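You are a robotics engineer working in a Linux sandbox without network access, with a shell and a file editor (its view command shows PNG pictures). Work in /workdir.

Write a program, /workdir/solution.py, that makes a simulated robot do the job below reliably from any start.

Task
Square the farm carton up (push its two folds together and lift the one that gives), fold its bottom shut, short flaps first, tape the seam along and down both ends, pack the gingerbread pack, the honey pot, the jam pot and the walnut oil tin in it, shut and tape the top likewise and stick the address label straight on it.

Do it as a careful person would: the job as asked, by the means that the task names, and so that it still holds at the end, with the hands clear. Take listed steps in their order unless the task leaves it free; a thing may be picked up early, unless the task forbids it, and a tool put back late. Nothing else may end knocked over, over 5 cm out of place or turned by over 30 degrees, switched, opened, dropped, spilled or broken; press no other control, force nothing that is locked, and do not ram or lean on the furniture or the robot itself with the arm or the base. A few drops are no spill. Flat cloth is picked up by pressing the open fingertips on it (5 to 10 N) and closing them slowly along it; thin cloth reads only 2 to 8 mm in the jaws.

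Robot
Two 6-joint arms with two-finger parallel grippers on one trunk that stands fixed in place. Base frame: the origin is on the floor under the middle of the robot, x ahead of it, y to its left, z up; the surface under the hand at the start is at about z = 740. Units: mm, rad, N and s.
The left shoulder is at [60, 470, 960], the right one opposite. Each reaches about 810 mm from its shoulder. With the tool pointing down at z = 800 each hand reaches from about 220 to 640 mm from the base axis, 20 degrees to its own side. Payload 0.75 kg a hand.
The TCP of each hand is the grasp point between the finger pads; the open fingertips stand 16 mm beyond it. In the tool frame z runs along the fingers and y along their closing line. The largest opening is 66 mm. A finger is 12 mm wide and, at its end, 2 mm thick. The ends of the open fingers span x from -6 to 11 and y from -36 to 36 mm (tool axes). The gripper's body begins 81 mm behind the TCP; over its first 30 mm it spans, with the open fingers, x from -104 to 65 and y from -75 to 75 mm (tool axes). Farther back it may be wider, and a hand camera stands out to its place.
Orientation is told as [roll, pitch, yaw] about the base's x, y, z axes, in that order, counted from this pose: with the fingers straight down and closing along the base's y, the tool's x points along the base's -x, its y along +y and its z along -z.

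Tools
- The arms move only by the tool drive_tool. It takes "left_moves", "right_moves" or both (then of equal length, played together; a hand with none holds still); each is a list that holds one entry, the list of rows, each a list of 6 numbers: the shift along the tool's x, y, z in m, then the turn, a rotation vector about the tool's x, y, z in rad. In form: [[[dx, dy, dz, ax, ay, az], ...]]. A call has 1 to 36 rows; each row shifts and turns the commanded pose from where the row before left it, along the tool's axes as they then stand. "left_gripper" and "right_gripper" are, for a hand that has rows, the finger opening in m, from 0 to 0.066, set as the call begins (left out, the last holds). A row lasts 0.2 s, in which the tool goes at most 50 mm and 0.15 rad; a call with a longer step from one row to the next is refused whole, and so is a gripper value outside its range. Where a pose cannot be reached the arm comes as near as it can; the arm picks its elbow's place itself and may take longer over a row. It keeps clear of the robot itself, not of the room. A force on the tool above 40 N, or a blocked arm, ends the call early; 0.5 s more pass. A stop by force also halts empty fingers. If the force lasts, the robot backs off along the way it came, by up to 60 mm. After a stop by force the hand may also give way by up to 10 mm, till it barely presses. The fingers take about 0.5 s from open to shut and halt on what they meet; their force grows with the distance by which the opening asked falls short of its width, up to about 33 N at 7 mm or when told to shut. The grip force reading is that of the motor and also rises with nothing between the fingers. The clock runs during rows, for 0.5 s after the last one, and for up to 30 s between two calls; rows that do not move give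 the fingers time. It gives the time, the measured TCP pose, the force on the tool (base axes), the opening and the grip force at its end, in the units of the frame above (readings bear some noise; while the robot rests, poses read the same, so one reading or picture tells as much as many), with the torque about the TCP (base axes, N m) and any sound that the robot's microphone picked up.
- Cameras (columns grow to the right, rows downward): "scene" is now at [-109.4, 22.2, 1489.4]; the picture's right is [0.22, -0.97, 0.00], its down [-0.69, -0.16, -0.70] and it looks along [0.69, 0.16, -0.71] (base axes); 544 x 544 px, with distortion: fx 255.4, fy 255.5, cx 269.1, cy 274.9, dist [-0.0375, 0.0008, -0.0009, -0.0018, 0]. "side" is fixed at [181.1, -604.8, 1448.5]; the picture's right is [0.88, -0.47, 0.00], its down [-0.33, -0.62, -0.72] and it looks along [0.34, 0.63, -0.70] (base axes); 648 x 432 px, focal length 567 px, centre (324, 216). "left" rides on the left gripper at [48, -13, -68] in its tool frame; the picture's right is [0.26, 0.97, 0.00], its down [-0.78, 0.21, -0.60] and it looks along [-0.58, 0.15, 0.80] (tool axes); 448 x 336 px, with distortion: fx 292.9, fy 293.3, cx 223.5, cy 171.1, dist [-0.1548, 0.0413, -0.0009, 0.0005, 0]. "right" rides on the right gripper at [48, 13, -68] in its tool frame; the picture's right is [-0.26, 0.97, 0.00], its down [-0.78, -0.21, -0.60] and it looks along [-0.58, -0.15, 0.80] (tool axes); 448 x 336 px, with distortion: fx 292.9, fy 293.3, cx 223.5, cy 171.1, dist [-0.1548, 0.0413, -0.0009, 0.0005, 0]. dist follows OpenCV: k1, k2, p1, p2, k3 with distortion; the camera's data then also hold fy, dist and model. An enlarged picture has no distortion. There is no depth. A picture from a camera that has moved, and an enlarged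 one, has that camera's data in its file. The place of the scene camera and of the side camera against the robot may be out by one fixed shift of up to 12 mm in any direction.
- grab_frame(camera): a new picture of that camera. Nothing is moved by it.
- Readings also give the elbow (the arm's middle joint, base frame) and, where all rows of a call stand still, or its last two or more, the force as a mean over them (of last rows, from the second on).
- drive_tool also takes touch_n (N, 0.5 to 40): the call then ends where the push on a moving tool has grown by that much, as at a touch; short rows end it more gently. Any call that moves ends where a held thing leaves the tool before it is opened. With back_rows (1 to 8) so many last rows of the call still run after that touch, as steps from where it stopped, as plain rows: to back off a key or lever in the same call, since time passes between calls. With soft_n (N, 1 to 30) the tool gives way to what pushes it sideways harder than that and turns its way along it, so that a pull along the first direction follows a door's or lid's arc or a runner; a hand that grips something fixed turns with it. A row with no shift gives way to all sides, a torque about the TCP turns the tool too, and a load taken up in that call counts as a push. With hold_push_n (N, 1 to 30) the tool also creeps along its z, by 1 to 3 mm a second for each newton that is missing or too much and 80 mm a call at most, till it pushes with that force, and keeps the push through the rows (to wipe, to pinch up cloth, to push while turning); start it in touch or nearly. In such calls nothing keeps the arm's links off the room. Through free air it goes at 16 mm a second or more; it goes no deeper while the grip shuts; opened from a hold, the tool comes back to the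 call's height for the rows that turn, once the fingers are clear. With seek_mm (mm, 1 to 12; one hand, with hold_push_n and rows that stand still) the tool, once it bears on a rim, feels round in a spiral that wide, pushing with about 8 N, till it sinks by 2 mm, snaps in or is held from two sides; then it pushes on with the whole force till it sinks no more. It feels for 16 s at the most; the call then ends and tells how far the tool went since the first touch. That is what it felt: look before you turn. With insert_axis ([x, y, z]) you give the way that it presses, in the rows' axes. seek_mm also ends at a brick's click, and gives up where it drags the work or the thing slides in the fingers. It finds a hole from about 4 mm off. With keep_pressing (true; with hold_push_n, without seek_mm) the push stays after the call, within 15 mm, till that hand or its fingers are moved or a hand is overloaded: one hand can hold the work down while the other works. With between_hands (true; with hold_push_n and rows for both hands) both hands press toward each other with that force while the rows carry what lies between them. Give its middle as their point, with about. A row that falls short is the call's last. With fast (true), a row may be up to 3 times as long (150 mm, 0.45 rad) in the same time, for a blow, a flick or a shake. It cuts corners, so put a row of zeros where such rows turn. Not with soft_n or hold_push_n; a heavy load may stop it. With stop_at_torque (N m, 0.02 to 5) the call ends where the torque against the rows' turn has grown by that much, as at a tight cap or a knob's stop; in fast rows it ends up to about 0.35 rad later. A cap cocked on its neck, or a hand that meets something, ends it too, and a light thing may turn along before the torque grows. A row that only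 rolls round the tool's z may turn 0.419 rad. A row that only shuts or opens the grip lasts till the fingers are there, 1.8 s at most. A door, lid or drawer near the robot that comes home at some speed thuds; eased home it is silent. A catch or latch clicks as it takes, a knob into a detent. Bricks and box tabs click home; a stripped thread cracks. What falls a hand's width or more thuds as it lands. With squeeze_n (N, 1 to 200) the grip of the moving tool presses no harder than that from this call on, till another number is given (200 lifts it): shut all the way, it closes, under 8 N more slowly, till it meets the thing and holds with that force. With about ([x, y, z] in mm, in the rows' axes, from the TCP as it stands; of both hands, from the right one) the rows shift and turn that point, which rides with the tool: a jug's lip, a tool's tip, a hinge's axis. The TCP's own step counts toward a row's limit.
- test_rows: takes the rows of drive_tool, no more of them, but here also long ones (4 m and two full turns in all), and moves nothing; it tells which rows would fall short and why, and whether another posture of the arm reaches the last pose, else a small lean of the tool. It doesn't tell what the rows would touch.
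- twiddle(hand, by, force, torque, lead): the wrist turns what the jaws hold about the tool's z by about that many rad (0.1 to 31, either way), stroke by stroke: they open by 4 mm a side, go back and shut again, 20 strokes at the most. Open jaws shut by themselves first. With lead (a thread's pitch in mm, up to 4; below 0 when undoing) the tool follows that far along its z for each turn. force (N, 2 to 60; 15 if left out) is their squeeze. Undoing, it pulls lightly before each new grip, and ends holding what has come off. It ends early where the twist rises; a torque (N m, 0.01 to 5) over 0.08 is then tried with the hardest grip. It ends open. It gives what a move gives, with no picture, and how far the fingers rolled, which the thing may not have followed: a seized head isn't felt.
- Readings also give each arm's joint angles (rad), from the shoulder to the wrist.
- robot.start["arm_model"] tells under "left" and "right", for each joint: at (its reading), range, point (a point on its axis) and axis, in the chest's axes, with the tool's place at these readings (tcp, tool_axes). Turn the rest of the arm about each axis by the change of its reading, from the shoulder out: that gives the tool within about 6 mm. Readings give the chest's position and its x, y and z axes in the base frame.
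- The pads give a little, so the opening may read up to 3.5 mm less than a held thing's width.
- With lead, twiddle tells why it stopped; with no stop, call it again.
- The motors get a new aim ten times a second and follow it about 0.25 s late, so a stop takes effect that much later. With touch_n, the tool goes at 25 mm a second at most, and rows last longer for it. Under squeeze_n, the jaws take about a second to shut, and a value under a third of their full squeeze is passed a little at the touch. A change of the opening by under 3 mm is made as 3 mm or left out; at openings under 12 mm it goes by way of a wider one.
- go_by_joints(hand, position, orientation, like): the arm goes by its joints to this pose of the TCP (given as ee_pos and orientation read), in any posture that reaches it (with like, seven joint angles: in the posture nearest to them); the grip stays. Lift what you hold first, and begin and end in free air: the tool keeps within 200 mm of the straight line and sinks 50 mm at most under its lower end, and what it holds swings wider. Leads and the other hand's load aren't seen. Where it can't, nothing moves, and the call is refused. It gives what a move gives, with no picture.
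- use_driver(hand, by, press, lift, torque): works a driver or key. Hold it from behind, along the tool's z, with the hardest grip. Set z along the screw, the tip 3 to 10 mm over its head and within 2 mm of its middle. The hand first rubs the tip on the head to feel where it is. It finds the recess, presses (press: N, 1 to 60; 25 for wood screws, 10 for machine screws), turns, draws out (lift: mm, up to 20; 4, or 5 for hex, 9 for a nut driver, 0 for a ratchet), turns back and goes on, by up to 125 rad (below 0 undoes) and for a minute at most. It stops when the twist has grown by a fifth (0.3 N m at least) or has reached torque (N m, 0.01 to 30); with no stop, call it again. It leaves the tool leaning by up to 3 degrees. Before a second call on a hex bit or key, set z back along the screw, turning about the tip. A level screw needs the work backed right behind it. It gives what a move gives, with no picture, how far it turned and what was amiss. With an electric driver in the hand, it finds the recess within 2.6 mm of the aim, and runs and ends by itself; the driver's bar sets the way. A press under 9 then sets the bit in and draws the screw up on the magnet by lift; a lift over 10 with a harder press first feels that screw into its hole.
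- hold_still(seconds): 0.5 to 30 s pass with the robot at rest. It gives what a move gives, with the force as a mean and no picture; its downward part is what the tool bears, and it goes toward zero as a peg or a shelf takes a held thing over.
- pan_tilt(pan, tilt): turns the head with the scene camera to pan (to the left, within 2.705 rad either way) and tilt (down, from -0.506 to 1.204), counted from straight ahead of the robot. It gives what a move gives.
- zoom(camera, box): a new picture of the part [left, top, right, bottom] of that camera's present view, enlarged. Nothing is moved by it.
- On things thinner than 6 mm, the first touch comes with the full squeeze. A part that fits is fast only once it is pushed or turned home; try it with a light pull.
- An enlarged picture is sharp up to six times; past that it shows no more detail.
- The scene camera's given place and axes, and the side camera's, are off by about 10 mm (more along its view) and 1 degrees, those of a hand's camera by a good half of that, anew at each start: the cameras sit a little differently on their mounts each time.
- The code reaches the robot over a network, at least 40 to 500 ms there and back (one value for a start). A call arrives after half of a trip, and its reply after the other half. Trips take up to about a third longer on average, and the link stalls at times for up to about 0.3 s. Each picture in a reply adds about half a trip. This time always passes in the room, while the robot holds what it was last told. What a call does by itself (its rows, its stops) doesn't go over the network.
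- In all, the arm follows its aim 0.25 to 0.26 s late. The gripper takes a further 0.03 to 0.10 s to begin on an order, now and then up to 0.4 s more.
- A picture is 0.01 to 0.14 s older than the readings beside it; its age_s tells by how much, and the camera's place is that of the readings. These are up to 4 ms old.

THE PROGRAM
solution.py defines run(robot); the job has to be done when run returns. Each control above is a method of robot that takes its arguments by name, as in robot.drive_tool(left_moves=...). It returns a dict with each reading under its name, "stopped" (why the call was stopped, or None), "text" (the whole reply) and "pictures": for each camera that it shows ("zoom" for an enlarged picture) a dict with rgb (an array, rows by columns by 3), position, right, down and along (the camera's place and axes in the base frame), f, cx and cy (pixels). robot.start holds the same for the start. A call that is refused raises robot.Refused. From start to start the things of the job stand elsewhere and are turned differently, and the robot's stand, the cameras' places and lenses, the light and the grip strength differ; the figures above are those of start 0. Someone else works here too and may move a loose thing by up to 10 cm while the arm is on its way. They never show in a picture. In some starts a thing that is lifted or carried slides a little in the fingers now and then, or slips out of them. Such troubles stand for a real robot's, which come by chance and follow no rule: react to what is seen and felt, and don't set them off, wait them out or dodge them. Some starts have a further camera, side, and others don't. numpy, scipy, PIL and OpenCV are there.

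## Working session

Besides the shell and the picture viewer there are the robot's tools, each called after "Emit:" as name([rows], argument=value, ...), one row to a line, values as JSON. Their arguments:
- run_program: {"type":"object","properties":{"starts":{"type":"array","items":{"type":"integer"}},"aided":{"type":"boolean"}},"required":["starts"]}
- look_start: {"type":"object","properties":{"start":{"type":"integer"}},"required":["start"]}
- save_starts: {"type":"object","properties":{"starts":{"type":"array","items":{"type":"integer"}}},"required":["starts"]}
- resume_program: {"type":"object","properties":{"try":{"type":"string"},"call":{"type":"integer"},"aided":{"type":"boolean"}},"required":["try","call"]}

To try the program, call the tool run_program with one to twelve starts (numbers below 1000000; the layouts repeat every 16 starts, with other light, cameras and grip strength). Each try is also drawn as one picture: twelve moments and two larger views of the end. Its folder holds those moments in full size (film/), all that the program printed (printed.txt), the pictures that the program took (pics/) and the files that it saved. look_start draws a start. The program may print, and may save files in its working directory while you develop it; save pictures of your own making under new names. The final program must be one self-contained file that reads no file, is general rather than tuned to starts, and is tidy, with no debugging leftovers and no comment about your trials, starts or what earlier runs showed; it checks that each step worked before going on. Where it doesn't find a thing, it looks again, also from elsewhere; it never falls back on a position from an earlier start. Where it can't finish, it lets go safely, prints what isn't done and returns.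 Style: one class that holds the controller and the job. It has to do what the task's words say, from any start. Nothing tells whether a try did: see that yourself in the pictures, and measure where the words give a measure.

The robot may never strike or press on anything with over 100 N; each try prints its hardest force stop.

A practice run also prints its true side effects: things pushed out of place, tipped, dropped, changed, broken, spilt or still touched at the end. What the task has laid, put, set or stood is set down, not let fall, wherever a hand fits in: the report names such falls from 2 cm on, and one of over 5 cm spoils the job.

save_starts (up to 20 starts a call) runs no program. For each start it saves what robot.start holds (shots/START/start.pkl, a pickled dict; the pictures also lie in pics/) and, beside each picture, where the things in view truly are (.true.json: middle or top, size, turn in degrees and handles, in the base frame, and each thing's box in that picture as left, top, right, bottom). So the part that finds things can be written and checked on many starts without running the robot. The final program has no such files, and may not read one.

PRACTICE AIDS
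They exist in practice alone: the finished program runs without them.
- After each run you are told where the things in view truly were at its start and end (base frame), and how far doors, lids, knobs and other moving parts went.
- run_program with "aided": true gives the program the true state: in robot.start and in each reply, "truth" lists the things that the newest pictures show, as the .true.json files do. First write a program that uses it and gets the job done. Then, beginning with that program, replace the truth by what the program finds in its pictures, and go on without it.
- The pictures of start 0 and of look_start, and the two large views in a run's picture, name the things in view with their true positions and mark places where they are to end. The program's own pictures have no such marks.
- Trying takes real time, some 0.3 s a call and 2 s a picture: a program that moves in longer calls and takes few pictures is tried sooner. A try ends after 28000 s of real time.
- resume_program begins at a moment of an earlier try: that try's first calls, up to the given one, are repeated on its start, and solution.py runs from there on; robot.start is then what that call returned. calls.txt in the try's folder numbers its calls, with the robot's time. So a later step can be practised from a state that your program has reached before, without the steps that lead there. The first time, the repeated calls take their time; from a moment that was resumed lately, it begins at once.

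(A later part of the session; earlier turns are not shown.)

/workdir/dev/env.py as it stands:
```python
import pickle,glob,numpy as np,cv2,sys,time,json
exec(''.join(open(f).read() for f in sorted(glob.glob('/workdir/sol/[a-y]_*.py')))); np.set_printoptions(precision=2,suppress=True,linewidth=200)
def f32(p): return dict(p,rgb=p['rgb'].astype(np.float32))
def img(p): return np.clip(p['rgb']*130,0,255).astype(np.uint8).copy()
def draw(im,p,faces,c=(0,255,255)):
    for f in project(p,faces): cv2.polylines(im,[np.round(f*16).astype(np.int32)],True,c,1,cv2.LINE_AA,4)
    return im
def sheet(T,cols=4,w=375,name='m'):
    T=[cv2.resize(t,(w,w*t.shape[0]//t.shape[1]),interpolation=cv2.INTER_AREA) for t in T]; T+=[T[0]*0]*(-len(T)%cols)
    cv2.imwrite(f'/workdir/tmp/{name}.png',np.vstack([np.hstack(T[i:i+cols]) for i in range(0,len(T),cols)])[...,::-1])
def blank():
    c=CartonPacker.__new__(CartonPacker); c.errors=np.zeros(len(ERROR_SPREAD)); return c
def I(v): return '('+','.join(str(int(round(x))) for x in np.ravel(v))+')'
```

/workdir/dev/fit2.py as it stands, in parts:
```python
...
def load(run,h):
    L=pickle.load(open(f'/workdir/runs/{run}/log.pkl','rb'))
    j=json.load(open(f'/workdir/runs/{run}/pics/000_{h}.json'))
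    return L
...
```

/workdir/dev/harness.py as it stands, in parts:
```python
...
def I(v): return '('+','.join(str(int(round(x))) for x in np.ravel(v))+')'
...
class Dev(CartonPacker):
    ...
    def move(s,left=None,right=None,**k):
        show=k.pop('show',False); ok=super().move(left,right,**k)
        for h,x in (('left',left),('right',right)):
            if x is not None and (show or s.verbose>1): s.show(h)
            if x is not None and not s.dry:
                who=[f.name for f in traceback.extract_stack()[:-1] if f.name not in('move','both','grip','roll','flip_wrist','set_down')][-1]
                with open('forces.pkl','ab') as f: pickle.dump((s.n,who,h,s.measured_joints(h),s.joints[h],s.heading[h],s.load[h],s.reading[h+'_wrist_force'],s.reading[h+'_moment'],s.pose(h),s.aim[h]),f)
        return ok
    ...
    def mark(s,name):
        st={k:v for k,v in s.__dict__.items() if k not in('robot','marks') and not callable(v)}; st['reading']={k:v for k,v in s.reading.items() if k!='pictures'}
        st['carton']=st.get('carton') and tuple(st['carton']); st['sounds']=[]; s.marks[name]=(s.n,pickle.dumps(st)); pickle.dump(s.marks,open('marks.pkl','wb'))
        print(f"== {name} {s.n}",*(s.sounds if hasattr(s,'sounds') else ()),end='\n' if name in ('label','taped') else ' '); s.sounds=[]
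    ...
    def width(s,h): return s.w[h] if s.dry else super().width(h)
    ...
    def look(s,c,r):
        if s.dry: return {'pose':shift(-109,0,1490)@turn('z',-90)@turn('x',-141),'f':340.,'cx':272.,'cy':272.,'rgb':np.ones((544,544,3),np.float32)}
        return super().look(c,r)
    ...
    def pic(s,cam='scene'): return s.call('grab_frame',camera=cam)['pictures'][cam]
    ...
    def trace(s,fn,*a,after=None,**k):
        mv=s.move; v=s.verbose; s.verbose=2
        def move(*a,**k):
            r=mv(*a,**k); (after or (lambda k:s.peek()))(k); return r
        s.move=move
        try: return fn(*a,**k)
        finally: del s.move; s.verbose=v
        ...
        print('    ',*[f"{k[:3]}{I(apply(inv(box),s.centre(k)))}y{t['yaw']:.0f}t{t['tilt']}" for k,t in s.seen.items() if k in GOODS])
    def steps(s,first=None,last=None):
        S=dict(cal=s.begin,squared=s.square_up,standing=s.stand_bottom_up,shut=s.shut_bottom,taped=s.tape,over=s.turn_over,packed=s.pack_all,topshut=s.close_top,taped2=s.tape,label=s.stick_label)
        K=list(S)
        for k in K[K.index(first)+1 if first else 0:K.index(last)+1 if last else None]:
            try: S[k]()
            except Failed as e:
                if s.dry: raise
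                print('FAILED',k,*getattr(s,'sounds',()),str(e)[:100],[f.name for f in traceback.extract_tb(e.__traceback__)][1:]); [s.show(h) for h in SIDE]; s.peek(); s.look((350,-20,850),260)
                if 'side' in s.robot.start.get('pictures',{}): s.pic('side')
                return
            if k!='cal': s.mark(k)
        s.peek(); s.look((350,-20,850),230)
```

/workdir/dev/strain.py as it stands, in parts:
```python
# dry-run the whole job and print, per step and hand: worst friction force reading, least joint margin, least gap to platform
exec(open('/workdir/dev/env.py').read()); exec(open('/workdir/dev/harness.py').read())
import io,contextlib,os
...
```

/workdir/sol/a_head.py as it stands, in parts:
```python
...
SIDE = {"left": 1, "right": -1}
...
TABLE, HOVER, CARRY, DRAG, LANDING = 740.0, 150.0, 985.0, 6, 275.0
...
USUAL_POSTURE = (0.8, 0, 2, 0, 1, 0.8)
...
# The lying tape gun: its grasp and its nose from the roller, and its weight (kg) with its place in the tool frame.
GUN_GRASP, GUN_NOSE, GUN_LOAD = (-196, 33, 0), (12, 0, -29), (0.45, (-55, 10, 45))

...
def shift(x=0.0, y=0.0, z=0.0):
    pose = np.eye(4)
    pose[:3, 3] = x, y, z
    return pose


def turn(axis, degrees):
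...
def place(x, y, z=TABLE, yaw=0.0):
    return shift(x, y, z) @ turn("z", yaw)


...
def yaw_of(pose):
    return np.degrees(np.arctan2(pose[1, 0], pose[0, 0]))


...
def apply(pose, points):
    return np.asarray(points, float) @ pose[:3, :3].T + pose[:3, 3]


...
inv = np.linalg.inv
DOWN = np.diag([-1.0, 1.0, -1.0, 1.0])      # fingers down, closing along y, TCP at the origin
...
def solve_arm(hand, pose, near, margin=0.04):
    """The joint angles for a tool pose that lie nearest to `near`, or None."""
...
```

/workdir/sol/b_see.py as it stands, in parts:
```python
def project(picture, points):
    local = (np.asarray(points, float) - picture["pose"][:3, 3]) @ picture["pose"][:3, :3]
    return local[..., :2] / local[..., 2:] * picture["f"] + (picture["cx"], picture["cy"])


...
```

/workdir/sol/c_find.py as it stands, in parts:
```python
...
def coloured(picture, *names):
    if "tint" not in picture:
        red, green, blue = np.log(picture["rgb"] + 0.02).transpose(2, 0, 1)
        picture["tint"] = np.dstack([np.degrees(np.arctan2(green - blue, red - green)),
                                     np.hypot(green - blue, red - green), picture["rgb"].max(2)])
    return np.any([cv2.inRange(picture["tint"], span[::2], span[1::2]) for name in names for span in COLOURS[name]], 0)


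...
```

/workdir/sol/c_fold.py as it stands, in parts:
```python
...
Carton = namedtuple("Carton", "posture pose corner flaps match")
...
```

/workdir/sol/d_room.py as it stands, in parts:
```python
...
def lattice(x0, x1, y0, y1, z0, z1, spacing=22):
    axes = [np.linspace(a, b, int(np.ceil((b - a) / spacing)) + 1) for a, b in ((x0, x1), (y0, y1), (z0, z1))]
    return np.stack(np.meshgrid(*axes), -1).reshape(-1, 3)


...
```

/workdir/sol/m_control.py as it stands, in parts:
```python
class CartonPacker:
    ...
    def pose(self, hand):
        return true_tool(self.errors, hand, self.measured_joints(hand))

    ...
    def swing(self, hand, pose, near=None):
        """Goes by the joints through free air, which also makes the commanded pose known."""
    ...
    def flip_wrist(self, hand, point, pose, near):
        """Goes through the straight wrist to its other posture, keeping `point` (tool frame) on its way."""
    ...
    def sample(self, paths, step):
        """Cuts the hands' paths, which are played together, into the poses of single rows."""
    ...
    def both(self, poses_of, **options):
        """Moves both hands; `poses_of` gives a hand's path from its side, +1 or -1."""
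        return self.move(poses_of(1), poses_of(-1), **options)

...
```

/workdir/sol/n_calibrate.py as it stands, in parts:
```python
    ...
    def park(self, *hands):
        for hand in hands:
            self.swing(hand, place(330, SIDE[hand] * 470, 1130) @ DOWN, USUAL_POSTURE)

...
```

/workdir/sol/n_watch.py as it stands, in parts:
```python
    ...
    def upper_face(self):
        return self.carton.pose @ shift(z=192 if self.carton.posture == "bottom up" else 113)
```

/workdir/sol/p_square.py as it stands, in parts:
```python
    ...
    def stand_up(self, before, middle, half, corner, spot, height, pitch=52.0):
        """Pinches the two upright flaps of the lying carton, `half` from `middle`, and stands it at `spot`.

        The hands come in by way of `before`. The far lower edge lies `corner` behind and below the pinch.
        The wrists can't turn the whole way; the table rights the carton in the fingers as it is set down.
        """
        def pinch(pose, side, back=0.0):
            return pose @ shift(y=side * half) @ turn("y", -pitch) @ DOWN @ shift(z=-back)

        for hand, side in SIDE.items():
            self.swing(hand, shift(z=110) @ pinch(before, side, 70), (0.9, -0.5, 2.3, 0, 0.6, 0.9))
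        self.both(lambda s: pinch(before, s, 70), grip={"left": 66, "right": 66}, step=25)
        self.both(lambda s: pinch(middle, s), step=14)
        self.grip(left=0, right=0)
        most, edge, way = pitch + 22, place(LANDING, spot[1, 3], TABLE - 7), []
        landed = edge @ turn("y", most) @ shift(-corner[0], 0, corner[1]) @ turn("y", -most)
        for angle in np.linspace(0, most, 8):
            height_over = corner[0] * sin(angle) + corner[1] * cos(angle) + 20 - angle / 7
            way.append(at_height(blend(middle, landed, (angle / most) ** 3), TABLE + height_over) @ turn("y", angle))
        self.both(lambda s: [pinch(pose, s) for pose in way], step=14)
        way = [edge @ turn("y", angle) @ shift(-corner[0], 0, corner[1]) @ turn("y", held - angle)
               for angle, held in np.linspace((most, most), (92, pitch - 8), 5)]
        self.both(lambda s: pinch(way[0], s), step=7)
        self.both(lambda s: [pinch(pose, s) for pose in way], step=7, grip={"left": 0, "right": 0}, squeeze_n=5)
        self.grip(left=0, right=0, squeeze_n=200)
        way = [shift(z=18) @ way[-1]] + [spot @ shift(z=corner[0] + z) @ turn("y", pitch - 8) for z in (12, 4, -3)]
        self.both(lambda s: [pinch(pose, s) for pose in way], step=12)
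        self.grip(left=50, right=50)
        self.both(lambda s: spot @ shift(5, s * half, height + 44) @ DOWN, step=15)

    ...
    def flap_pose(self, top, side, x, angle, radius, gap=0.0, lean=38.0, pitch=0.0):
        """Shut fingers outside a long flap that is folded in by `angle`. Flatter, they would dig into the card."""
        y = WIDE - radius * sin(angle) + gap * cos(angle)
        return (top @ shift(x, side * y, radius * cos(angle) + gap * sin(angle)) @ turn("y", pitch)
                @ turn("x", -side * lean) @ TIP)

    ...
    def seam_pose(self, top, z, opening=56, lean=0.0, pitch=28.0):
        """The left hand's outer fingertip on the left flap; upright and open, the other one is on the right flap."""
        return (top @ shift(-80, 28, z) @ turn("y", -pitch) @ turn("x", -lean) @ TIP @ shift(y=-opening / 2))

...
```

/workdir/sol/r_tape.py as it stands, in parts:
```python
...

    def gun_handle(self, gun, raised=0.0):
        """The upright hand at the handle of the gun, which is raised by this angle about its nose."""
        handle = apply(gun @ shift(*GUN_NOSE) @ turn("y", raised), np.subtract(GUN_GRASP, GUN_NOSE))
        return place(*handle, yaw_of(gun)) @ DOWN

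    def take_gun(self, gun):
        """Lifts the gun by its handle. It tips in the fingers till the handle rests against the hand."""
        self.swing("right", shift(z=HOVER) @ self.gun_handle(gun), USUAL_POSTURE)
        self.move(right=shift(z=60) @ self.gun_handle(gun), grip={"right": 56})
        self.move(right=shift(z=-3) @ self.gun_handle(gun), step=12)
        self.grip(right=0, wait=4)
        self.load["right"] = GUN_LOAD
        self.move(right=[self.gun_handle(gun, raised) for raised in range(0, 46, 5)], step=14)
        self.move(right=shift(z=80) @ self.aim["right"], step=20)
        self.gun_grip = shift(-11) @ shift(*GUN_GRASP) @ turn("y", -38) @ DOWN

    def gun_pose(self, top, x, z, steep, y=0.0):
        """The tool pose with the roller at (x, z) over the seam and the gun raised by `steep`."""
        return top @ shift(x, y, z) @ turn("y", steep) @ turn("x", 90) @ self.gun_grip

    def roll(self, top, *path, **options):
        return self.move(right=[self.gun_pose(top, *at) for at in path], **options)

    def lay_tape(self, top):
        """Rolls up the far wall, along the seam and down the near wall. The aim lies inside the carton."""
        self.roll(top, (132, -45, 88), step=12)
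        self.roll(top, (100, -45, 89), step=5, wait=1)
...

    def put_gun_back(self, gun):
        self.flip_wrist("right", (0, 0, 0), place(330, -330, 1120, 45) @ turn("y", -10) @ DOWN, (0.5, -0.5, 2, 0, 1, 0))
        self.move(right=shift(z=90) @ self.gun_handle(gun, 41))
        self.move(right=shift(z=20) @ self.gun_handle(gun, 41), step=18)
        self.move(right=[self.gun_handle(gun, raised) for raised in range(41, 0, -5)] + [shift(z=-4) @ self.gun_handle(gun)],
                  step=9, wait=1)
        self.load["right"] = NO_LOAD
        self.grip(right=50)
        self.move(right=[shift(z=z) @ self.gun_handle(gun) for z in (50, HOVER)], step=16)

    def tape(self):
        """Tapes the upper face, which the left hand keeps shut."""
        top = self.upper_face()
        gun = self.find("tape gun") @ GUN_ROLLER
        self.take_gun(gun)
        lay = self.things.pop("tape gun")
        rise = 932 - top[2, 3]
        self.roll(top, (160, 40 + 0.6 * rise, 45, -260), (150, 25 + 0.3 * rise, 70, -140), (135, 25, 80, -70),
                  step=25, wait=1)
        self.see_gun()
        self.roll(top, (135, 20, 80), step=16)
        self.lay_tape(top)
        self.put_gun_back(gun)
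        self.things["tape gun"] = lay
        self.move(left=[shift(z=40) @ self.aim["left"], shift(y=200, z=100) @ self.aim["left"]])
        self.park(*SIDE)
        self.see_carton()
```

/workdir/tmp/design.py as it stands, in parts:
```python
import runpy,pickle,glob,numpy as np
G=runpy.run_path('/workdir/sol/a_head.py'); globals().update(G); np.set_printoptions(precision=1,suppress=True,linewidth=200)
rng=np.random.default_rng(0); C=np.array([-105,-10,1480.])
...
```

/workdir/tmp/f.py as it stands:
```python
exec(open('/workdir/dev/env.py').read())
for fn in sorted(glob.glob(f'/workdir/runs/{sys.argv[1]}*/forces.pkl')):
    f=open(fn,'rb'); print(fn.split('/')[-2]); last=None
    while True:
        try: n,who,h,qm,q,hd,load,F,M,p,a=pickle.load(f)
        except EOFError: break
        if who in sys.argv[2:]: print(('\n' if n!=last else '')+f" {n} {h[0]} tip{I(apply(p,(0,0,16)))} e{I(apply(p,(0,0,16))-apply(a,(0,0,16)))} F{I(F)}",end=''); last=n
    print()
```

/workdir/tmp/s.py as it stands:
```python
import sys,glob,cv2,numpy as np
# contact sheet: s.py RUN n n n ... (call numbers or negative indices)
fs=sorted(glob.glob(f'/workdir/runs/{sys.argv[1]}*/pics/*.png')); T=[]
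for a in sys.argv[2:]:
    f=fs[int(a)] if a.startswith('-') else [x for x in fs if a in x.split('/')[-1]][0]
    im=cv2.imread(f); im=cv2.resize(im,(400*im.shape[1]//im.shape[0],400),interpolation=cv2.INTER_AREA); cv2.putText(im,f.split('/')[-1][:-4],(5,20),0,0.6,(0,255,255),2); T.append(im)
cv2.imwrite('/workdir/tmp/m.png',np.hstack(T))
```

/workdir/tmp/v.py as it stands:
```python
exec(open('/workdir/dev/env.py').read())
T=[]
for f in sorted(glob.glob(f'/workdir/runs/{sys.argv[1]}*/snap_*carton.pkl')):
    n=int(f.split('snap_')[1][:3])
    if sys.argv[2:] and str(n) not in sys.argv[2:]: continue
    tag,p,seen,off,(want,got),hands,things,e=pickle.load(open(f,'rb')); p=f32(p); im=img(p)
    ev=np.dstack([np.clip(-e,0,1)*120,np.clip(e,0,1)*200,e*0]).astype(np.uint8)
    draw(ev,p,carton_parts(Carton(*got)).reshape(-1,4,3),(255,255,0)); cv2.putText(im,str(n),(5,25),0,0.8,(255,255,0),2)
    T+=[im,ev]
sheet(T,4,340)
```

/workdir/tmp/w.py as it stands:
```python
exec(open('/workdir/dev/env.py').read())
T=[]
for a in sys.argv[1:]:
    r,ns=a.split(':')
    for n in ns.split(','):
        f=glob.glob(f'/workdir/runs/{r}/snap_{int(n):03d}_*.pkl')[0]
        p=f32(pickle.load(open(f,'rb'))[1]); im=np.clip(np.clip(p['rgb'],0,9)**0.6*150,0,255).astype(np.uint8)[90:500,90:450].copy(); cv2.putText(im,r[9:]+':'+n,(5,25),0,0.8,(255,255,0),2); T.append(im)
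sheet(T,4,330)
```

View /workdir/tmp/m.png

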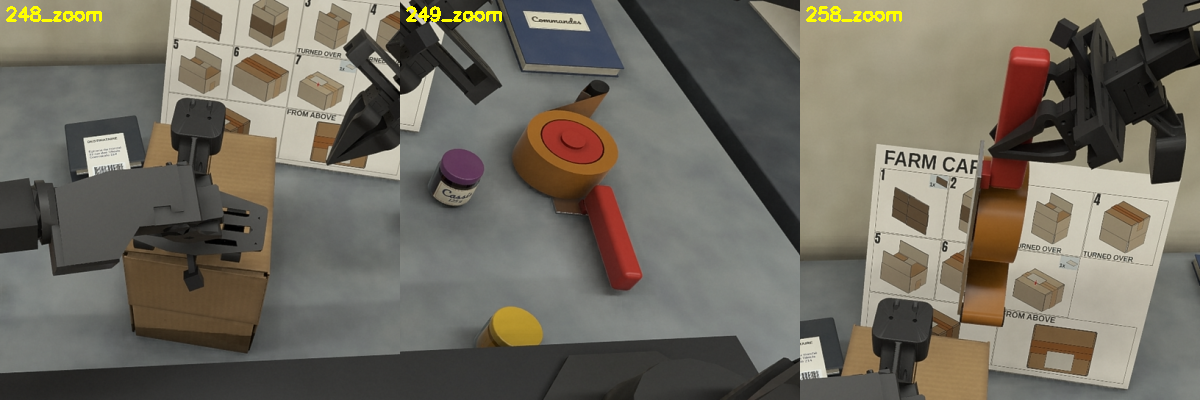

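```bash
cd /workdir
python3 - <<'E'
import re
p='sol/r_tape.py'; s=open(p).read()
a=s.index('    def gun_handle'); b=s.index('    def roll(')
s=s[:a]+'''    def gun_handle(self, gun, raised=0.0):
        """The hand at the front end of the handle; the gun is raised by this angle about its nose."""
        handle = apply(gun @ shift(*GUN_NOSE) @ turn("y", raised), np.subtract(GUN_GRASP, GUN_NOSE))
        return place(*handle, yaw_of(gun)) @ turn("y", -GUN_TILT) @ DOWN

    def take_gun(self, gun):
        """Lifts the gun by its handle. It tips in the fingers till the handle rests against the hand."""
        self.swing("right", shift(z=HOVER) @ self.gun_handle(gun), USUAL_POSTURE)
        self.move(right=shift(z=60) @ self.gun_handle(gun), grip={"right": 50})
        self.move(right=self.gun_handle(gun), step=12)
        self.grip(right=0, wait=4)
        self.load["right"] = GUN_LOAD
        self.move(right=[self.gun_handle(gun, raised) for raised in range(0, 26, 5)], step=14)
        self.move(right=shift(z=100) @ self.aim["right"], step=20)
        self.gun_grip = shift(-4) @ shift(*GUN_GRASP) @ turn("y", -38) @ DOWN

    def gun_pose(self, top, x, z, steep, twist=0.0, y=0.0):
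        """The tool pose with the roller at (x, z) over the seam and the gun raised by `steep`.

        The gun gives in the fingers, so it is pressed on a wall by a twist of the hand about the grip.
        """
        grip = shift(*self.gun_grip[:3, 3])
        return (top @ shift(x, y, z) @ turn("y", steep) @ turn("x", 90)
                @ grip @ turn("z", twist) @ inv(grip) @ self.gun_grip)

'''+s[b:]
s=s.replace('(160, 40 + 0.6 * rise, 45, -260), (150, 25 + 0.3 * rise, 70, -140), (135, 25, 80, -70)','(160, 40 + 0.6 * rise, 45, 0, -260), (150, 25 + 0.3 * rise, 70, 0, -140), (135, 25, 80, 0, -70)')
s=s.replace('self.gun_handle(gun, 41)','self.gun_handle(gun, 16)').replace('range(41, 0, -5)] + [shift(z=-4) @ self.gun_handle(gun)]','range(16, 0, -4)] + [self.gun_handle(gun)]')
open(p,'w').write(s)
p='sol/a_head.py'; s=open(p).read()
s=s.replace('GUN_GRASP, GUN_NOSE, GUN_LOAD = (-196, 33, 0), (12, 0, -29), (0.45, (-55, 10, 45))','GUN_GRASP, GUN_NOSE, GUN_LOAD, GUN_TILT = (-177, 33, -9), (12, 0, -29), (0.45, (-38, 10, 28)), 25')
open(p,'w').write(s)
E
dev/b 10 <<'E'
class D(Dev):
    def take_gun(self,gun):
        if not self.dry: self.look(apply(gun,(-50,20,0)),70); self.look(apply(gun,(-150,30,0)),70)
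        super().take_gun(gun)
    def lay_tape(self, top):
        def st(*at,step=6):
            n=len(self.heard); self.roll(top,*at,step=step,wait=1)
            print(self.n,at[-1],'e',I(self.pose('right')[:3,3]-self.aim['right'][:3,3]),'F',I(self.reading['right_wrist_force']),'M',self.reading['right_moment'][1],'w',self.width('right'),[h[7:] for h in self.heard[n:]])
        print('grip force',self.reading['right_finger_force'])
        st((136,-25,88),step=12)
        for tw in (0,-4,-8,-12,-16): st((120,-25,90,tw))
        st((120,-40,90,-12)); st((120,-8,90,-12))
        self.roll(top, (112, 12, 86), (110, 20, 84), (101, 12, 82), (94, 1, 80), step=5)
        self.roll(top, (-15, 1, 80), step=8)
        self.move(left=self.seam_pose(top, 30), step=12)
        self.move(left=[self.flap_pose(top, 1, -75, 90, 20, 35), self.flap_pose(top, 1, -40, 90, 28, 25),
                        self.flap_pose(top, 1, -40, 90, 28, -12)], grip={"left": 0}, step=14)
        self.roll(top, (-12, 38, 78), (-5, 42, 68), step=12)
        self.flip_wrist("right", inv(self.gun_grip)[:3, 3], self.gun_pose(top, 0, 42, 38), (1.5, -0.2, 2, 1.9, -0.5, 0.4))
        self.roll(top, (10, 25, 38), (10, -12, 38), step=6)
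        self.roll(top, (-105, -12, 38), step=8)
        self.top=top; self.mark('edge')
        st((-122,-8,36),(-140,-8,32)); st((-140,-16,30))
        for tw in (0,4,8,12,16): st((-120,-16,30,tw))
        st((-120,-32,30,12))
        self.roll(top, (-134, -28, 32), (-150, -12, 38), (-160, 60, 38), (-100, 110, 45), step=14)
    def far(self,top):
        self.swing('right',top@shift(150,-40,110)@turn('z',100)@turn('y',10)@DOWN,USUAL_POSTURE); self.pic('right')
def run(robot):
    d=D(robot,'103_start10','shut'); d.verbose=0; top=d.upper_face()
    try: d.tape(); d.far(top)
    except Failed as e:
        if d.dry: raise
        print(e)
    print(getattr(d,'sounds',''))
E
```

```text
DRY FAIL Failed("the right hand can't reach a pose") ['run:try: d.tape(); d.far(top)', "far:self.swing('right',top@shift(150,-40,110)@turn('z',100)@turn('y',10)@D", 'swing:raise Failed(f"the {hand} hand can\'t reach a pose")']
```

```bash
cd /workdir; python3 - <<'E'
exec(open('dev/env.py').read())
top=place(345,-60,932,-12)
cam=np.array([48,13,-68.]); al=np.array([-0.58,-0.15,0.8]); out=[]
import itertools
for name,top in (('bottom',place(345,-60,932,-12)),('top',place(348,6,853,-10))):
  out=[]
  for x,y,z,yaw,pitch,lean in itertools.product((130,160,190),(-200,-150,-100,-50),(20,60,100),range(60,181,20),(-30,-15,0,15,30),(-30,-15,0,15,30)):
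    p=top@shift(x,y,z)@turn('z',yaw)@turn('y',pitch)@turn('x',lean)@DOWN
    c=apply(inv(top)@p,cam); a=(inv(top)@p)[:3,:3]@al; d=np.array([112,0,-25])-c; n=np.linalg.norm(d)
    if d@a/n<0.9 or c[0]<150: continue
    q=solve_arm('right',p,USUAL_POSTURE,0.15)
    if q is None or q[2]<0.6: continue
    out.append((-d[0]/n/n,x,y,z,yaw,pitch,lean,I(c),round(d@a/n,2),q))
  out.sort(key=lambda o:-o[0]); print(name,*out[:4],sep='\n')
E
```

```text
bottom
(np.float64(0.004474419784234391), 130, -50, 20, 180, -30, -15, '(203,-80,50)', np.float64(0.93), array([ 0.5 ,  0.78,  0.84,  0.54,  1.73, -2.33]))
(np.float64(0.004306609776638076), 160, -50, 20, 180, -30, -30, '(228,-95,41)', np.float64(0.98), array([ 0.4 ,  0.72,  1.01,  0.72,  1.52, -2.46]))
(np.float64(0.004197499930361271), 190, -50, 20, 180, -30, -30, '(258,-95,41)', np.float64(0.99), array([ 0.37,  0.84,  0.77,  0.72,  1.62, -2.41]))
(np.float64(0.004116402958691417), 130, -50, 20, 180, -30, -30, '(198,-95,41)', np.float64(0.94), array([ 0.44,  0.62,  1.18,  0.73,  1.44, -2.49]))
top
(np.float64(0.004306609776638076), 160, -50, 20, 180, -30, -30, '(228,-95,41)', np.float64(0.98), array([ 0.51,  1.  ,  0.74,  0.73,  1.46, -2.41]))
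(np.float64(0.004116402958691419), 130, -50, 20, 180, -30, -30, '(198,-95,41)', np.float64(0.94), array([ 0.55,  0.88,  0.97,  0.74,  1.36, -2.47]))
(np.float64(0.003938851130585884), 190, -50, 20, 180, -15, -30, '(250,-95,58)', np.float64(1.0), array([ 0.53,  0.93,  0.82,  0.58,  1.27, -2.51]))
(np.float64(0.0039045083379827352), 160, -50, 20, 180, -15, -30, '(220,-95,58)', np.float64(0.99), array([ 0.56,  0.82,  1.03,  0.6 ,  1.17, -2.54]))
```

```bash
cd /workdir; python3 - <<'E'
s=open('tmp/exp.py').read()
a=s.index('    def far'); b=s.index('def run')
s=s[:a]+s[b:]
open('tmp/exp.py','w').write(s)
p='dev/harness.py'; s=open(p).read()
s=s.replace("    def steps(s,","""    def far(s,top):
        p=top@shift(135,-50,25)@turn('z',180)@turn('y',-25)@turn('x',-25)@DOWN; q=(0.5,0.8,1,0.7,1.4,-2.4)
        s.swing('right',shift(-40,-60,110)@p,q); s.move(right=p); s.pic('right'); s.move(right=shift(-40,-60,110)@p); s.park('right')
    def steps(s,""")
open(p,'w').write(s)
E
dev/b 10 -r
```

```text
dry ok
```

Emit:
resume_program(try="103_start10", call=205)

```text
start 10: the program ran to its end; ended at 532 s after 52 calls; force stops 0; side effects: none; picture: runs/105_start10/film.png
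truly, at the start (base frame, mm): farm carton middle [274.0, -55.0, 742.0], turned -68.0 degrees; gingerbread pack middle [279.0, 168.0, 761.0], turned 160.0 degrees; farm carton inside top [228.0, -74.0, 823.0], turned -68.0 degrees; honey pot middle [214.0, -417.0, 769.0], turned 2.0 degrees; jam pot middle [308.0, -415.0, 769.0], turned -97.0 degrees; walnut oil tin middle [340.0, 261.0, 774.0], turned 65.0 degrees; address label middle [539.0, 67.0, 815.0], turned -81.0 degrees; farm carton back wall middle [334.0, -203.0, 751.0], turned to 178.0 degrees (shut 90.0, open 0.0); farm carton left top flap middle [348.0, 8.0, 748.0], turned to 0.0 degrees (shut 90.0, open 0.0); farm carton back top flap middle [424.0, -166.0, 751.0], turned to 0.0 degrees (shut 90.0, open 0.0); farm carton front top flap middle [363.0, -18.0, 742.0], turned to 0.0 degrees (shut 90.0, open 0.0); farm carton back bottom flap middle [245.0, -239.0, 751.0], turned to 0.0 degrees (shut 90.0, open 0.0); farm carton left wall middle [262.0, -27.0, 748.0], turned to 2.0 degrees (shut 90.0, open 0.0); label feeder middle [572.0, 72.0, 777.0], turned -81.0 degrees; farm carton left bottom flap middle [177.0, -62.0, 748.0], turned to 0.0 degrees (shut 90.0, open 0.0); leaflet middle [679.0, -241.0, 873.0], turned -104.0 degrees
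truly, at the end (base frame, mm): farm carton middle [351.0, -148.0, 876.0], turned -9.0 degrees; gingerbread pack middle [305.0, 353.0, 761.0], turned 180.0 degrees; farm carton inside top [363.0, -68.0, 926.0], turned -9.0 degrees; honey pot middle [214.0, -417.0, 769.0], turned 2.0 degrees; jam pot middle [433.0, -431.0, 769.0], turned -98.0 degrees; walnut oil tin middle [340.0, 261.0, 774.0], turned 65.0 degrees; address label middle [539.0, 67.0, 815.0], turned -81.0 degrees; red tape gun middle [446.0, -586.0, 769.0], turned -14.0 degrees; farm carton front bottom flap middle [357.0, -108.0, 932.0], turned to 90.0 degrees (shut 90.0, open 0.0)
truly, parts that move: farm carton back wall turns from 90 (shut) to 0 (open) degrees: 178 at the start, 92.4 to 178 on the way, 92.4 at the end; farm carton left top flap turns from 90 (shut) to 0 (open) degrees: 0 at the start, 0 to 0 on the way, 0 at the end; farm carton back top flap turns from 90 (shut) to 0 (open) degrees: 0 at the start, -3.5 to 1.1 on the way, 1.1 at the end; farm carton front top flap turns from 90 (shut) to 0 (open) degrees: 0 at the start, 0 to 2.9 on the way, 0.5 at the end; farm carton back bottom flap turns from 90 (shut) to 0 (open) degrees: 0 at the start, 0 to 90.3 on the way, 90.3 at the end; farm carton left wall turns from 90 (shut) to 0 (open) degrees: 2 at the start, 2 to 87.6 on the way, 87.6 at the end; farm carton left bottom flap turns from 90 (shut) to 0 (open) degrees: 0 at the start, 0 to 90 on the way, 90 at the end; farm carton front bottom flap turns from 90 (shut) to 0 (open) degrees: 89.9 at the start, 89.8 to 90.2 on the way, 90 at the end
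    gun (-189,33,-8) (0,3,-1) None
grip force 24.2
218 (136, -25, 88) e (-1,0,3) F (-15,-6,-10) M -0.14 w 21.8 []
219 (120, -25, 90, 0) e (1,-3,1) F (20,8,0) M -0.36 w 21.8 []
220 (120, -25, 90, -4) e (4,-6,1) F (-11,-7,-10) M -0.85 w 21.8 []
221 (120, -25, 90, -8) e (4,-5,1) F (-12,-7,-9) M -0.86 w 22.9 []
222 (120, -25, 90, -12) e (6,-7,0) F (-11,-7,-11) M -1.08 w 23.7 ['rip']
223 (120, -25, 90, -16) e (7,-8,0) F (-12,-8,-11) M -1.21 w 24.4 []
224 (120, -40, 90, -12) e (3,-2,0) F (20,7,0) M -0.03 w 24.4 []
225 (120, -8, 90, -12) e (1,-3,1) F (-12,-7,-11) M -0.41 w 24.4 []
== edge 233 222:r 226:r 227:rr 230:r 232:r 233:rrr 234 (-140, -8, 32) e (0,0,1) F (4,-9,-4) M 0.37 w 21.8 []
235 (-140, -16, 30) e (0,0,0) F (0,3,1) M 0.57 w 21.8 []
236 (-120, -16, 30, 0) e (-5,1,1) F (-9,11,-5) M 0.64 w 21.8 []
237 (-120, -16, 30, 4) e (-8,1,0) F (-4,3,0) M 1.32 w 21.5 ['rip']
238 (-120, -16, 30, 8) e (-11,1,-2) F (-7,4,0) M 1.59 w 21.5 ['rip']
239 (-120, -16, 30, 12) e (-13,3,2) F (-7,4,2) M 1.0 w 21.5 ['rip']
240 (-120, -16, 30, 16) e (-3,0,0) F (-2,2,0) M 0.53 w 21.5 []
241 (-120, -32, 30, 12) e (-2,1,3) F (-2,3,3) M -0.59 w 21.5 []
   252 tom up (363,-67,-8) 89 (90,90,90,90) 0.996 (15,0) 
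['237:r', '238:r', '239:r', '242:snap']
```

```bash
cd /workdir; ls runs/105_start10/pics | grep png | tr '\n' ' '; python3 tmp/s.py 105 -7 -6 -3 -2 -1 2>&1 | tail -1
```

```text
249_zoom.png 250_zoom.png 251_zoom.png 252_zoom.png 260_zoom.png 300_zoom.png 303_right.png 
```

View /workdir/tmp/m.png

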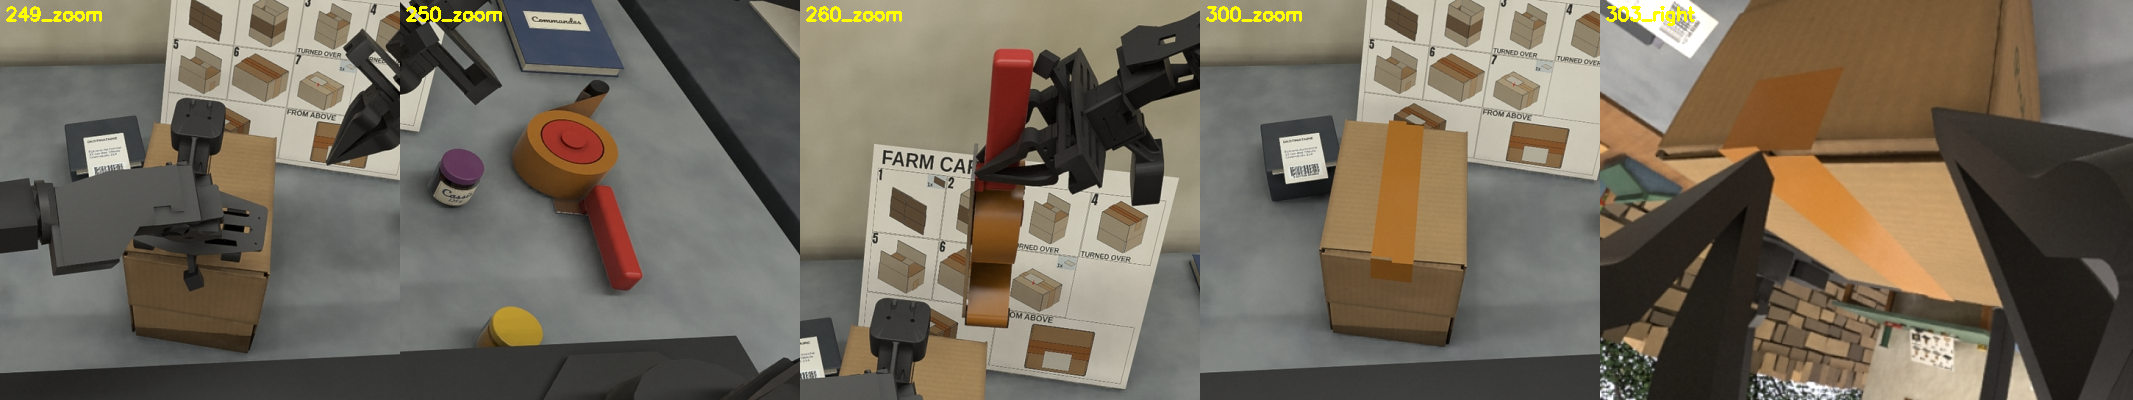

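```bash
cd /workdir; python3 tmp/s.py 105 251 252 2>&1 | tail -1
```

```text
(no output)
```

View /workdir/tmp/m.png

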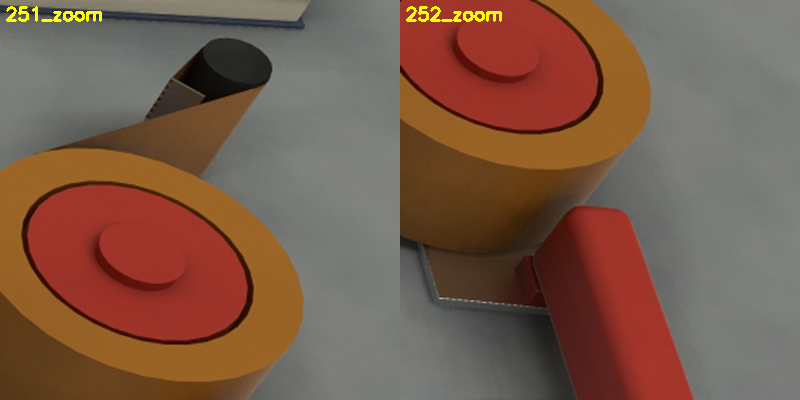

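```bash
cd /workdir
python3 - <<'E'
p='sol/r_tape.py'; s=open(p).read()
a=s.index('    def lay_tape'); b=s.index('    def put_gun_back')
s=s[:a]+'''    def press_on_wall(self, top, at, twists):
        """Presses the roller on a wall harder and harder till the tape is heard to take; gives that twist."""
        for twist in twists:
            self.heard.clear()
            self.roll(top, (*at, twist), step=6, wait=1)
            if any("rip" in sound for sound in self.heard):
                return twist
        return None

    def lay_tape(self, top):
        """Rolls up the far wall, along the seam and down the near wall; False if the tape didn't take on a wall."""
        self.roll(top, (138, -36, 88), step=12)
        first = self.press_on_wall(top, (120, -36, 90), range(-7, -23, -3))
        self.roll(top, (120, -4, 90, (first or -22) - 1), (112, 12, 86), (110, 20, 84), (101, 12, 82), (94, 1, 80), step=5)
        self.roll(top, (-15, 1, 80), step=8)
        self.move(left=self.seam_pose(top, 30), step=12)
        self.move(left=[self.flap_pose(top, 1, -75, 90, 20, 35), self.flap_pose(top, 1, -40, 90, 28, 25),
                        self.flap_pose(top, 1, -40, 90, 28, -12)], grip={"left": 0}, step=14)
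        self.roll(top, (-12, 38, 78), (-5, 42, 68), step=12)
        self.flip_wrist("right", inv(self.gun_grip)[:3, 3], self.gun_pose(top, 0, 42, 38), (1.5, -0.2, 2, 1.9, -0.5, 0.4))
        self.roll(top, (10, 25, 38), (10, -12, 38), step=6)
        self.roll(top, (-105, -12, 38), step=8)
        self.roll(top, (-122, -8, 36), (-142, -8, 32), (-142, -18, 32), (-132, -18, 32), step=6)
        last = self.press_on_wall(top, (-120, -18, 32), range(3, 16, 2))
        self.roll(top, (-120, -46, 38, (last or 15) + 1), step=6, wait=1)
        self.roll(top, (-132, -36, 38), (-150, -12, 38), (-160, 60, 38), (-100, 110, 45), step=14)
        return bool(first and last)

'''+s[b:]
open(p,'w').write(s)
E
python3 - <<'E'
exec(open('dev/env.py').read())
def tape_contrast(picture, top):
    coloured(picture,'tape'); out=[]
    def sat(points): return np.median(sample(picture['tint'][...,1],project(picture,apply(top,points))))
    for x0,x1,z0,z1 in [(x,x+36,0,0) for x in range(-108,100,36)]+[(-112,-112,-22,-8),(-112,-112,-38,-24)]:
        a=sat(lattice(x0,x1,-12,12,z0,z1,4)); b=min(sat(lattice(x0,x1,y,y+24,z0,z1,4)) for y in (-64,40))
        out.append(f'{a:.2f}/{b:.2f}')
    return out
for r,n in (('102_start1',241),('102_start1',394),('103_start6',237),('103_start6',390),('103_start10',238),('103_start14',237),('103_start3',307),('105_start10',252),('103_start10',205)):
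    tag,p,seen,off,extra,*_=pickle.load(open(glob.glob(f'runs/{r}/snap_{n}_*')[0],'rb')); c=Carton(*extra[1])
    print(r,n,*tape_contrast(f32(p),c.pose@shift(z=192 if c.posture=='bottom up' else 113)))
E
```

```text
102_start1 241 0.90/0.41 0.89/0.41 0.86/0.42 0.87/0.42 0.84/0.42 0.96/0.42 0.43/0.44 0.42/0.43
102_start1 394 0.44/0.41 0.93/0.42 0.92/0.42 0.91/0.43 0.93/0.43 0.97/0.43 1.23/0.46 1.31/0.46
103_start6 237 0.93/0.42 0.90/0.42 0.92/0.42 0.89/0.42 1.05/0.42 1.05/0.42 1.29/0.43 1.28/0.43
103_start6 390 0.96/0.41 0.95/0.41 0.99/0.42 1.02/0.43 1.08/0.43 1.07/0.43 1.03/0.42 1.00/0.42
103_start10 238 0.94/0.42 0.94/0.43 0.94/0.42 1.03/0.43 1.05/0.43 1.07/0.43 0.44/0.43 0.45/0.45
103_start14 237 0.72/0.41 0.68/0.42 0.64/0.42 0.66/0.43 0.63/0.43 0.94/0.42 0.45/0.44 0.46/0.46
103_start3 307 1.04/0.41 1.03/0.41 1.02/0.41 1.05/0.41 1.08/0.42 1.09/0.42 1.18/0.42 1.16/0.43
105_start10 252 0.93/0.42 0.95/0.42 0.94/0.42 1.05/0.43 1.05/0.43 1.06/0.43 1.16/0.44 1.14/0.46
103_start10 205 0.14/0.17 0.05/0.04 0.04/0.04 0.05/0.04 0.27/0.43 0.07/0.10 0.16/0.45 0.06/0.45
```

```bash
cd /workdir; grep -A3 "taped2" runs/102_start1/printed.txt | cut -c1-200 | head; grep "^ *39[0-9]\|^ *36[0-9]" runs/102_start1/printed.txt | cut -c1-200; python3 tmp/v.py 102_start1 361 394
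```

```text
== taped2 394 372:r 373:r 374:r 375:rr 378:r 380:r 381:rr 384:snap
== label 430
      ('(357,-88,797)', 172.0, 90)
   361 pright (343,-3,-6) 89 (90,71,33,90) 0.981 (-21,1) 
   394 pright (341,-5,-7) 89 (71,66,32,90) 0.986 (-26,2) 
```

View /workdir/tmp/m.png

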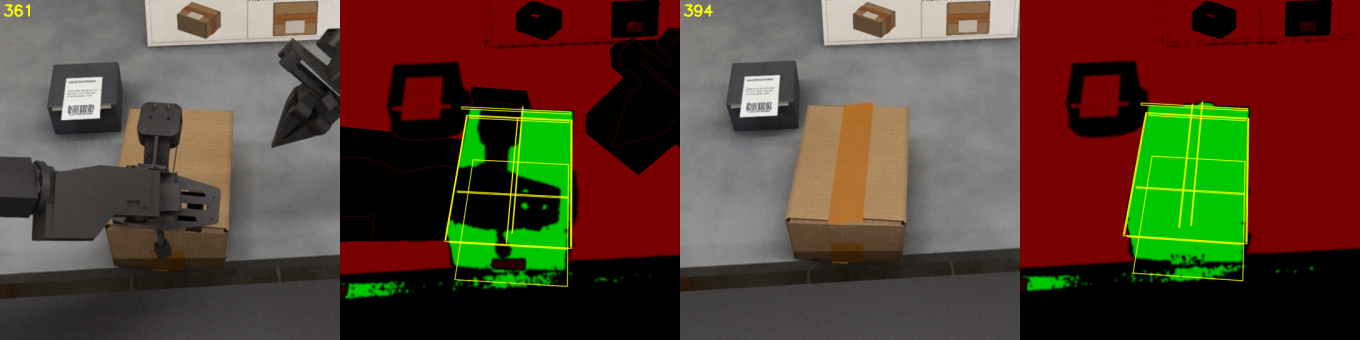

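```bash
cd /workdir; ls runs/104_start10/film | tr '\n' ' '; for s in 6 10 14 3; do python3 tmp/f.py 103_start$s tip_over | tail -n +2 | head -5; done; python3 - <<'E'
exec(open('dev/env.py').read())
for r,n in (('102_start1',251),('103_start6',247),('103_start10',248),('103_start14',247),('103_start3',317)):
    tag,p,seen,off,extra,*_=pickle.load(open(glob.glob(f'runs/{r}/snap_{n}_*')[0],'rb')); c=Carton(*extra[1]); print(r,I([*c.pose[:2,3],yaw_of(c.pose)]),c.flaps,c.match)
E
python3 tmp/w.py 102_start1:251 103_start6:247 103_start10:248 103_start14:247
```

```text
00_0s.png 01_22s.png 02_45s.png 03_73s.png 04_95s.png 05_122s.png 06_153s.png 07_197s.png 08_249s.png 09_328s.png 10_412s.png 11_506s.png 
 240 l tip(343,48,863) e(0,1,0) F(2,-1,4) 240 r tip(299,-167,862) e(-1,-1,-1) F(2,0,5)
 241 l tip(338,23,862) e(0,0,-1) F(-5,9,3) 241 r tip(305,-143,861) e(0,-2,-2) F(-4,-7,3)
 242 l tip(394,54,871) e(7,0,-5) F(-1,16,6) 242 r tip(396,-116,872) e(9,-2,-4) F(-3,-16,5)
 243 l tip(384,76,881) e(-3,-13,-1) F(10,-7,-5) 243 r tip(388,-137,881) e(1,12,-1) F(9,4,-5)

 241 l tip(348,44,862) e(0,0,-1) F(2,0,3) 241 r tip(307,-171,862) e(-2,0,-1) F(3,1,5)
 242 l tip(344,19,863) e(1,-1,0) F(-6,8,2) 242 r tip(312,-147,861) e(-1,-1,-2) F(-6,-8,2)
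 243 l tip(394,55,870) e(7,1,-6) F(-6,18,6) 243 r tip(396,-114,873) e(9,0,-3) F(0,-14,5)
 244 l tip(385,77,880) e(-2,-12,-2) F(10,-5,-5) 244 r tip(388,-137,880) e(1,12,-2) F(11,5,-6)

 240 l tip(343,45,862) e(0,1,-1) F(2,0,3) 240 r tip(304,-171,863) e(-1,-1,0) F(2,1,4)
 241 l tip(340,19,864) e(1,-1,1) F(-5,7,3) 241 r tip(309,-146,862) e(0,0,-1) F(-5,-7,3)
 242 l tip(394,55,871) e(7,1,-5) F(-6,20,7) 242 r tip(397,-115,875) e(10,-1,-1) F(-1,-16,8)
 243 l tip(386,76,879) e(-1,-13,-3) F(10,-7,-5) 243 r tip(389,-136,880) e(2,13,-2) F(11,5,-5)

 310 l tip(348,47,862) e(-1,0,-1) F(2,-1,3) 310 r tip(304,-166,862) e(-1,1,-1) F(2,0,5)
 311 l tip(345,24,862) e(1,2,-1) F(-5,9,2) 311 r tip(310,-143,861) e(0,-1,-2) F(-6,-8,2)
 312 l tip(393,55,869) e(6,1,-7) F(-6,20,6) 312 r tip(397,-114,872) e(10,0,-4) F(0,-15,5)
 313 l tip(384,75,880) e(-3,-14,-2) F(10,-6,-6) 313 r tip(388,-136,880) e(1,13,-2) F(11,5,-5)
102_start1 (322,-34,0) (np.float64(-1.0), np.float64(4.3), np.float64(-5.300000000000001), np.float64(7.5)) 0.9941081352340948
103_start6 (314,-34,1) (np.int64(1), np.int64(3), np.int64(0), np.int64(0)) 0.995892667734874
103_start10 (325,-34,1) (np.int64(0), np.int64(3), np.int64(0), np.int64(0)) 0.9911318118304611
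103_start14 (418,-33,-2) (np.int64(0), np.int64(3), np.int64(0), np.int64(2)) 0.9874202269508764
103_start3 (313,-34,1) (np.int64(1), np.int64(3), np.int64(0), np.int64(1)) 0.9904756579437859
```

View /workdir/tmp/m.png

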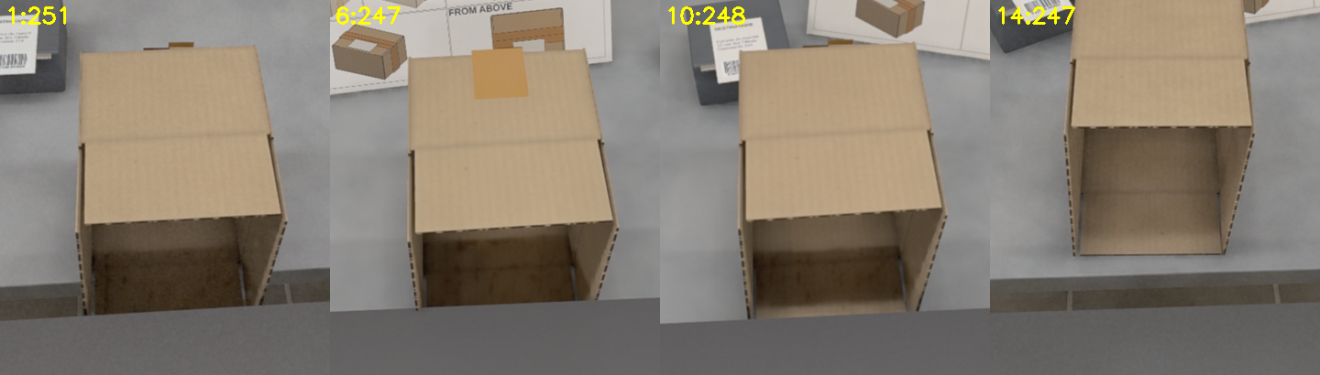

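```bash
cd /workdir; python3 - <<'E'
p='sol/p_square.py'; s=open(p).read()
s=s.replace("self.swing(hand, shift(z=110) @ pinch(before, side, 70), (0.9","self.swing(hand, shift(0, side * 60, 110) @ pinch(before, side, 70), (0.9")
s=s.replace("self.both(lambda s: pinch(before, s, 70), grip=","self.both(lambda s: [shift(z=z) @ pinch(before, s, 70) for z in (90, 0)], grip=")
open(p,'w').write(s)
E
dev/b 3 <<'E'
def run(robot):
    d=Dev(robot,'103_start3','taped'); d.verbose=0
    def after(k):
        if d.dry: return
        d.look((360,-30,850),260); t=d.seen.get('farm carton'); print('   ',d.n,t and (I(t['centre']),t['yaw'],t['tilt']))
    d.trace(d.tip_over,d.carton.pose,place(400,-30),after=after)
    d.park(*SIDE); after(0)
E
```

```text
dry ok
resume 103_start3 307
```

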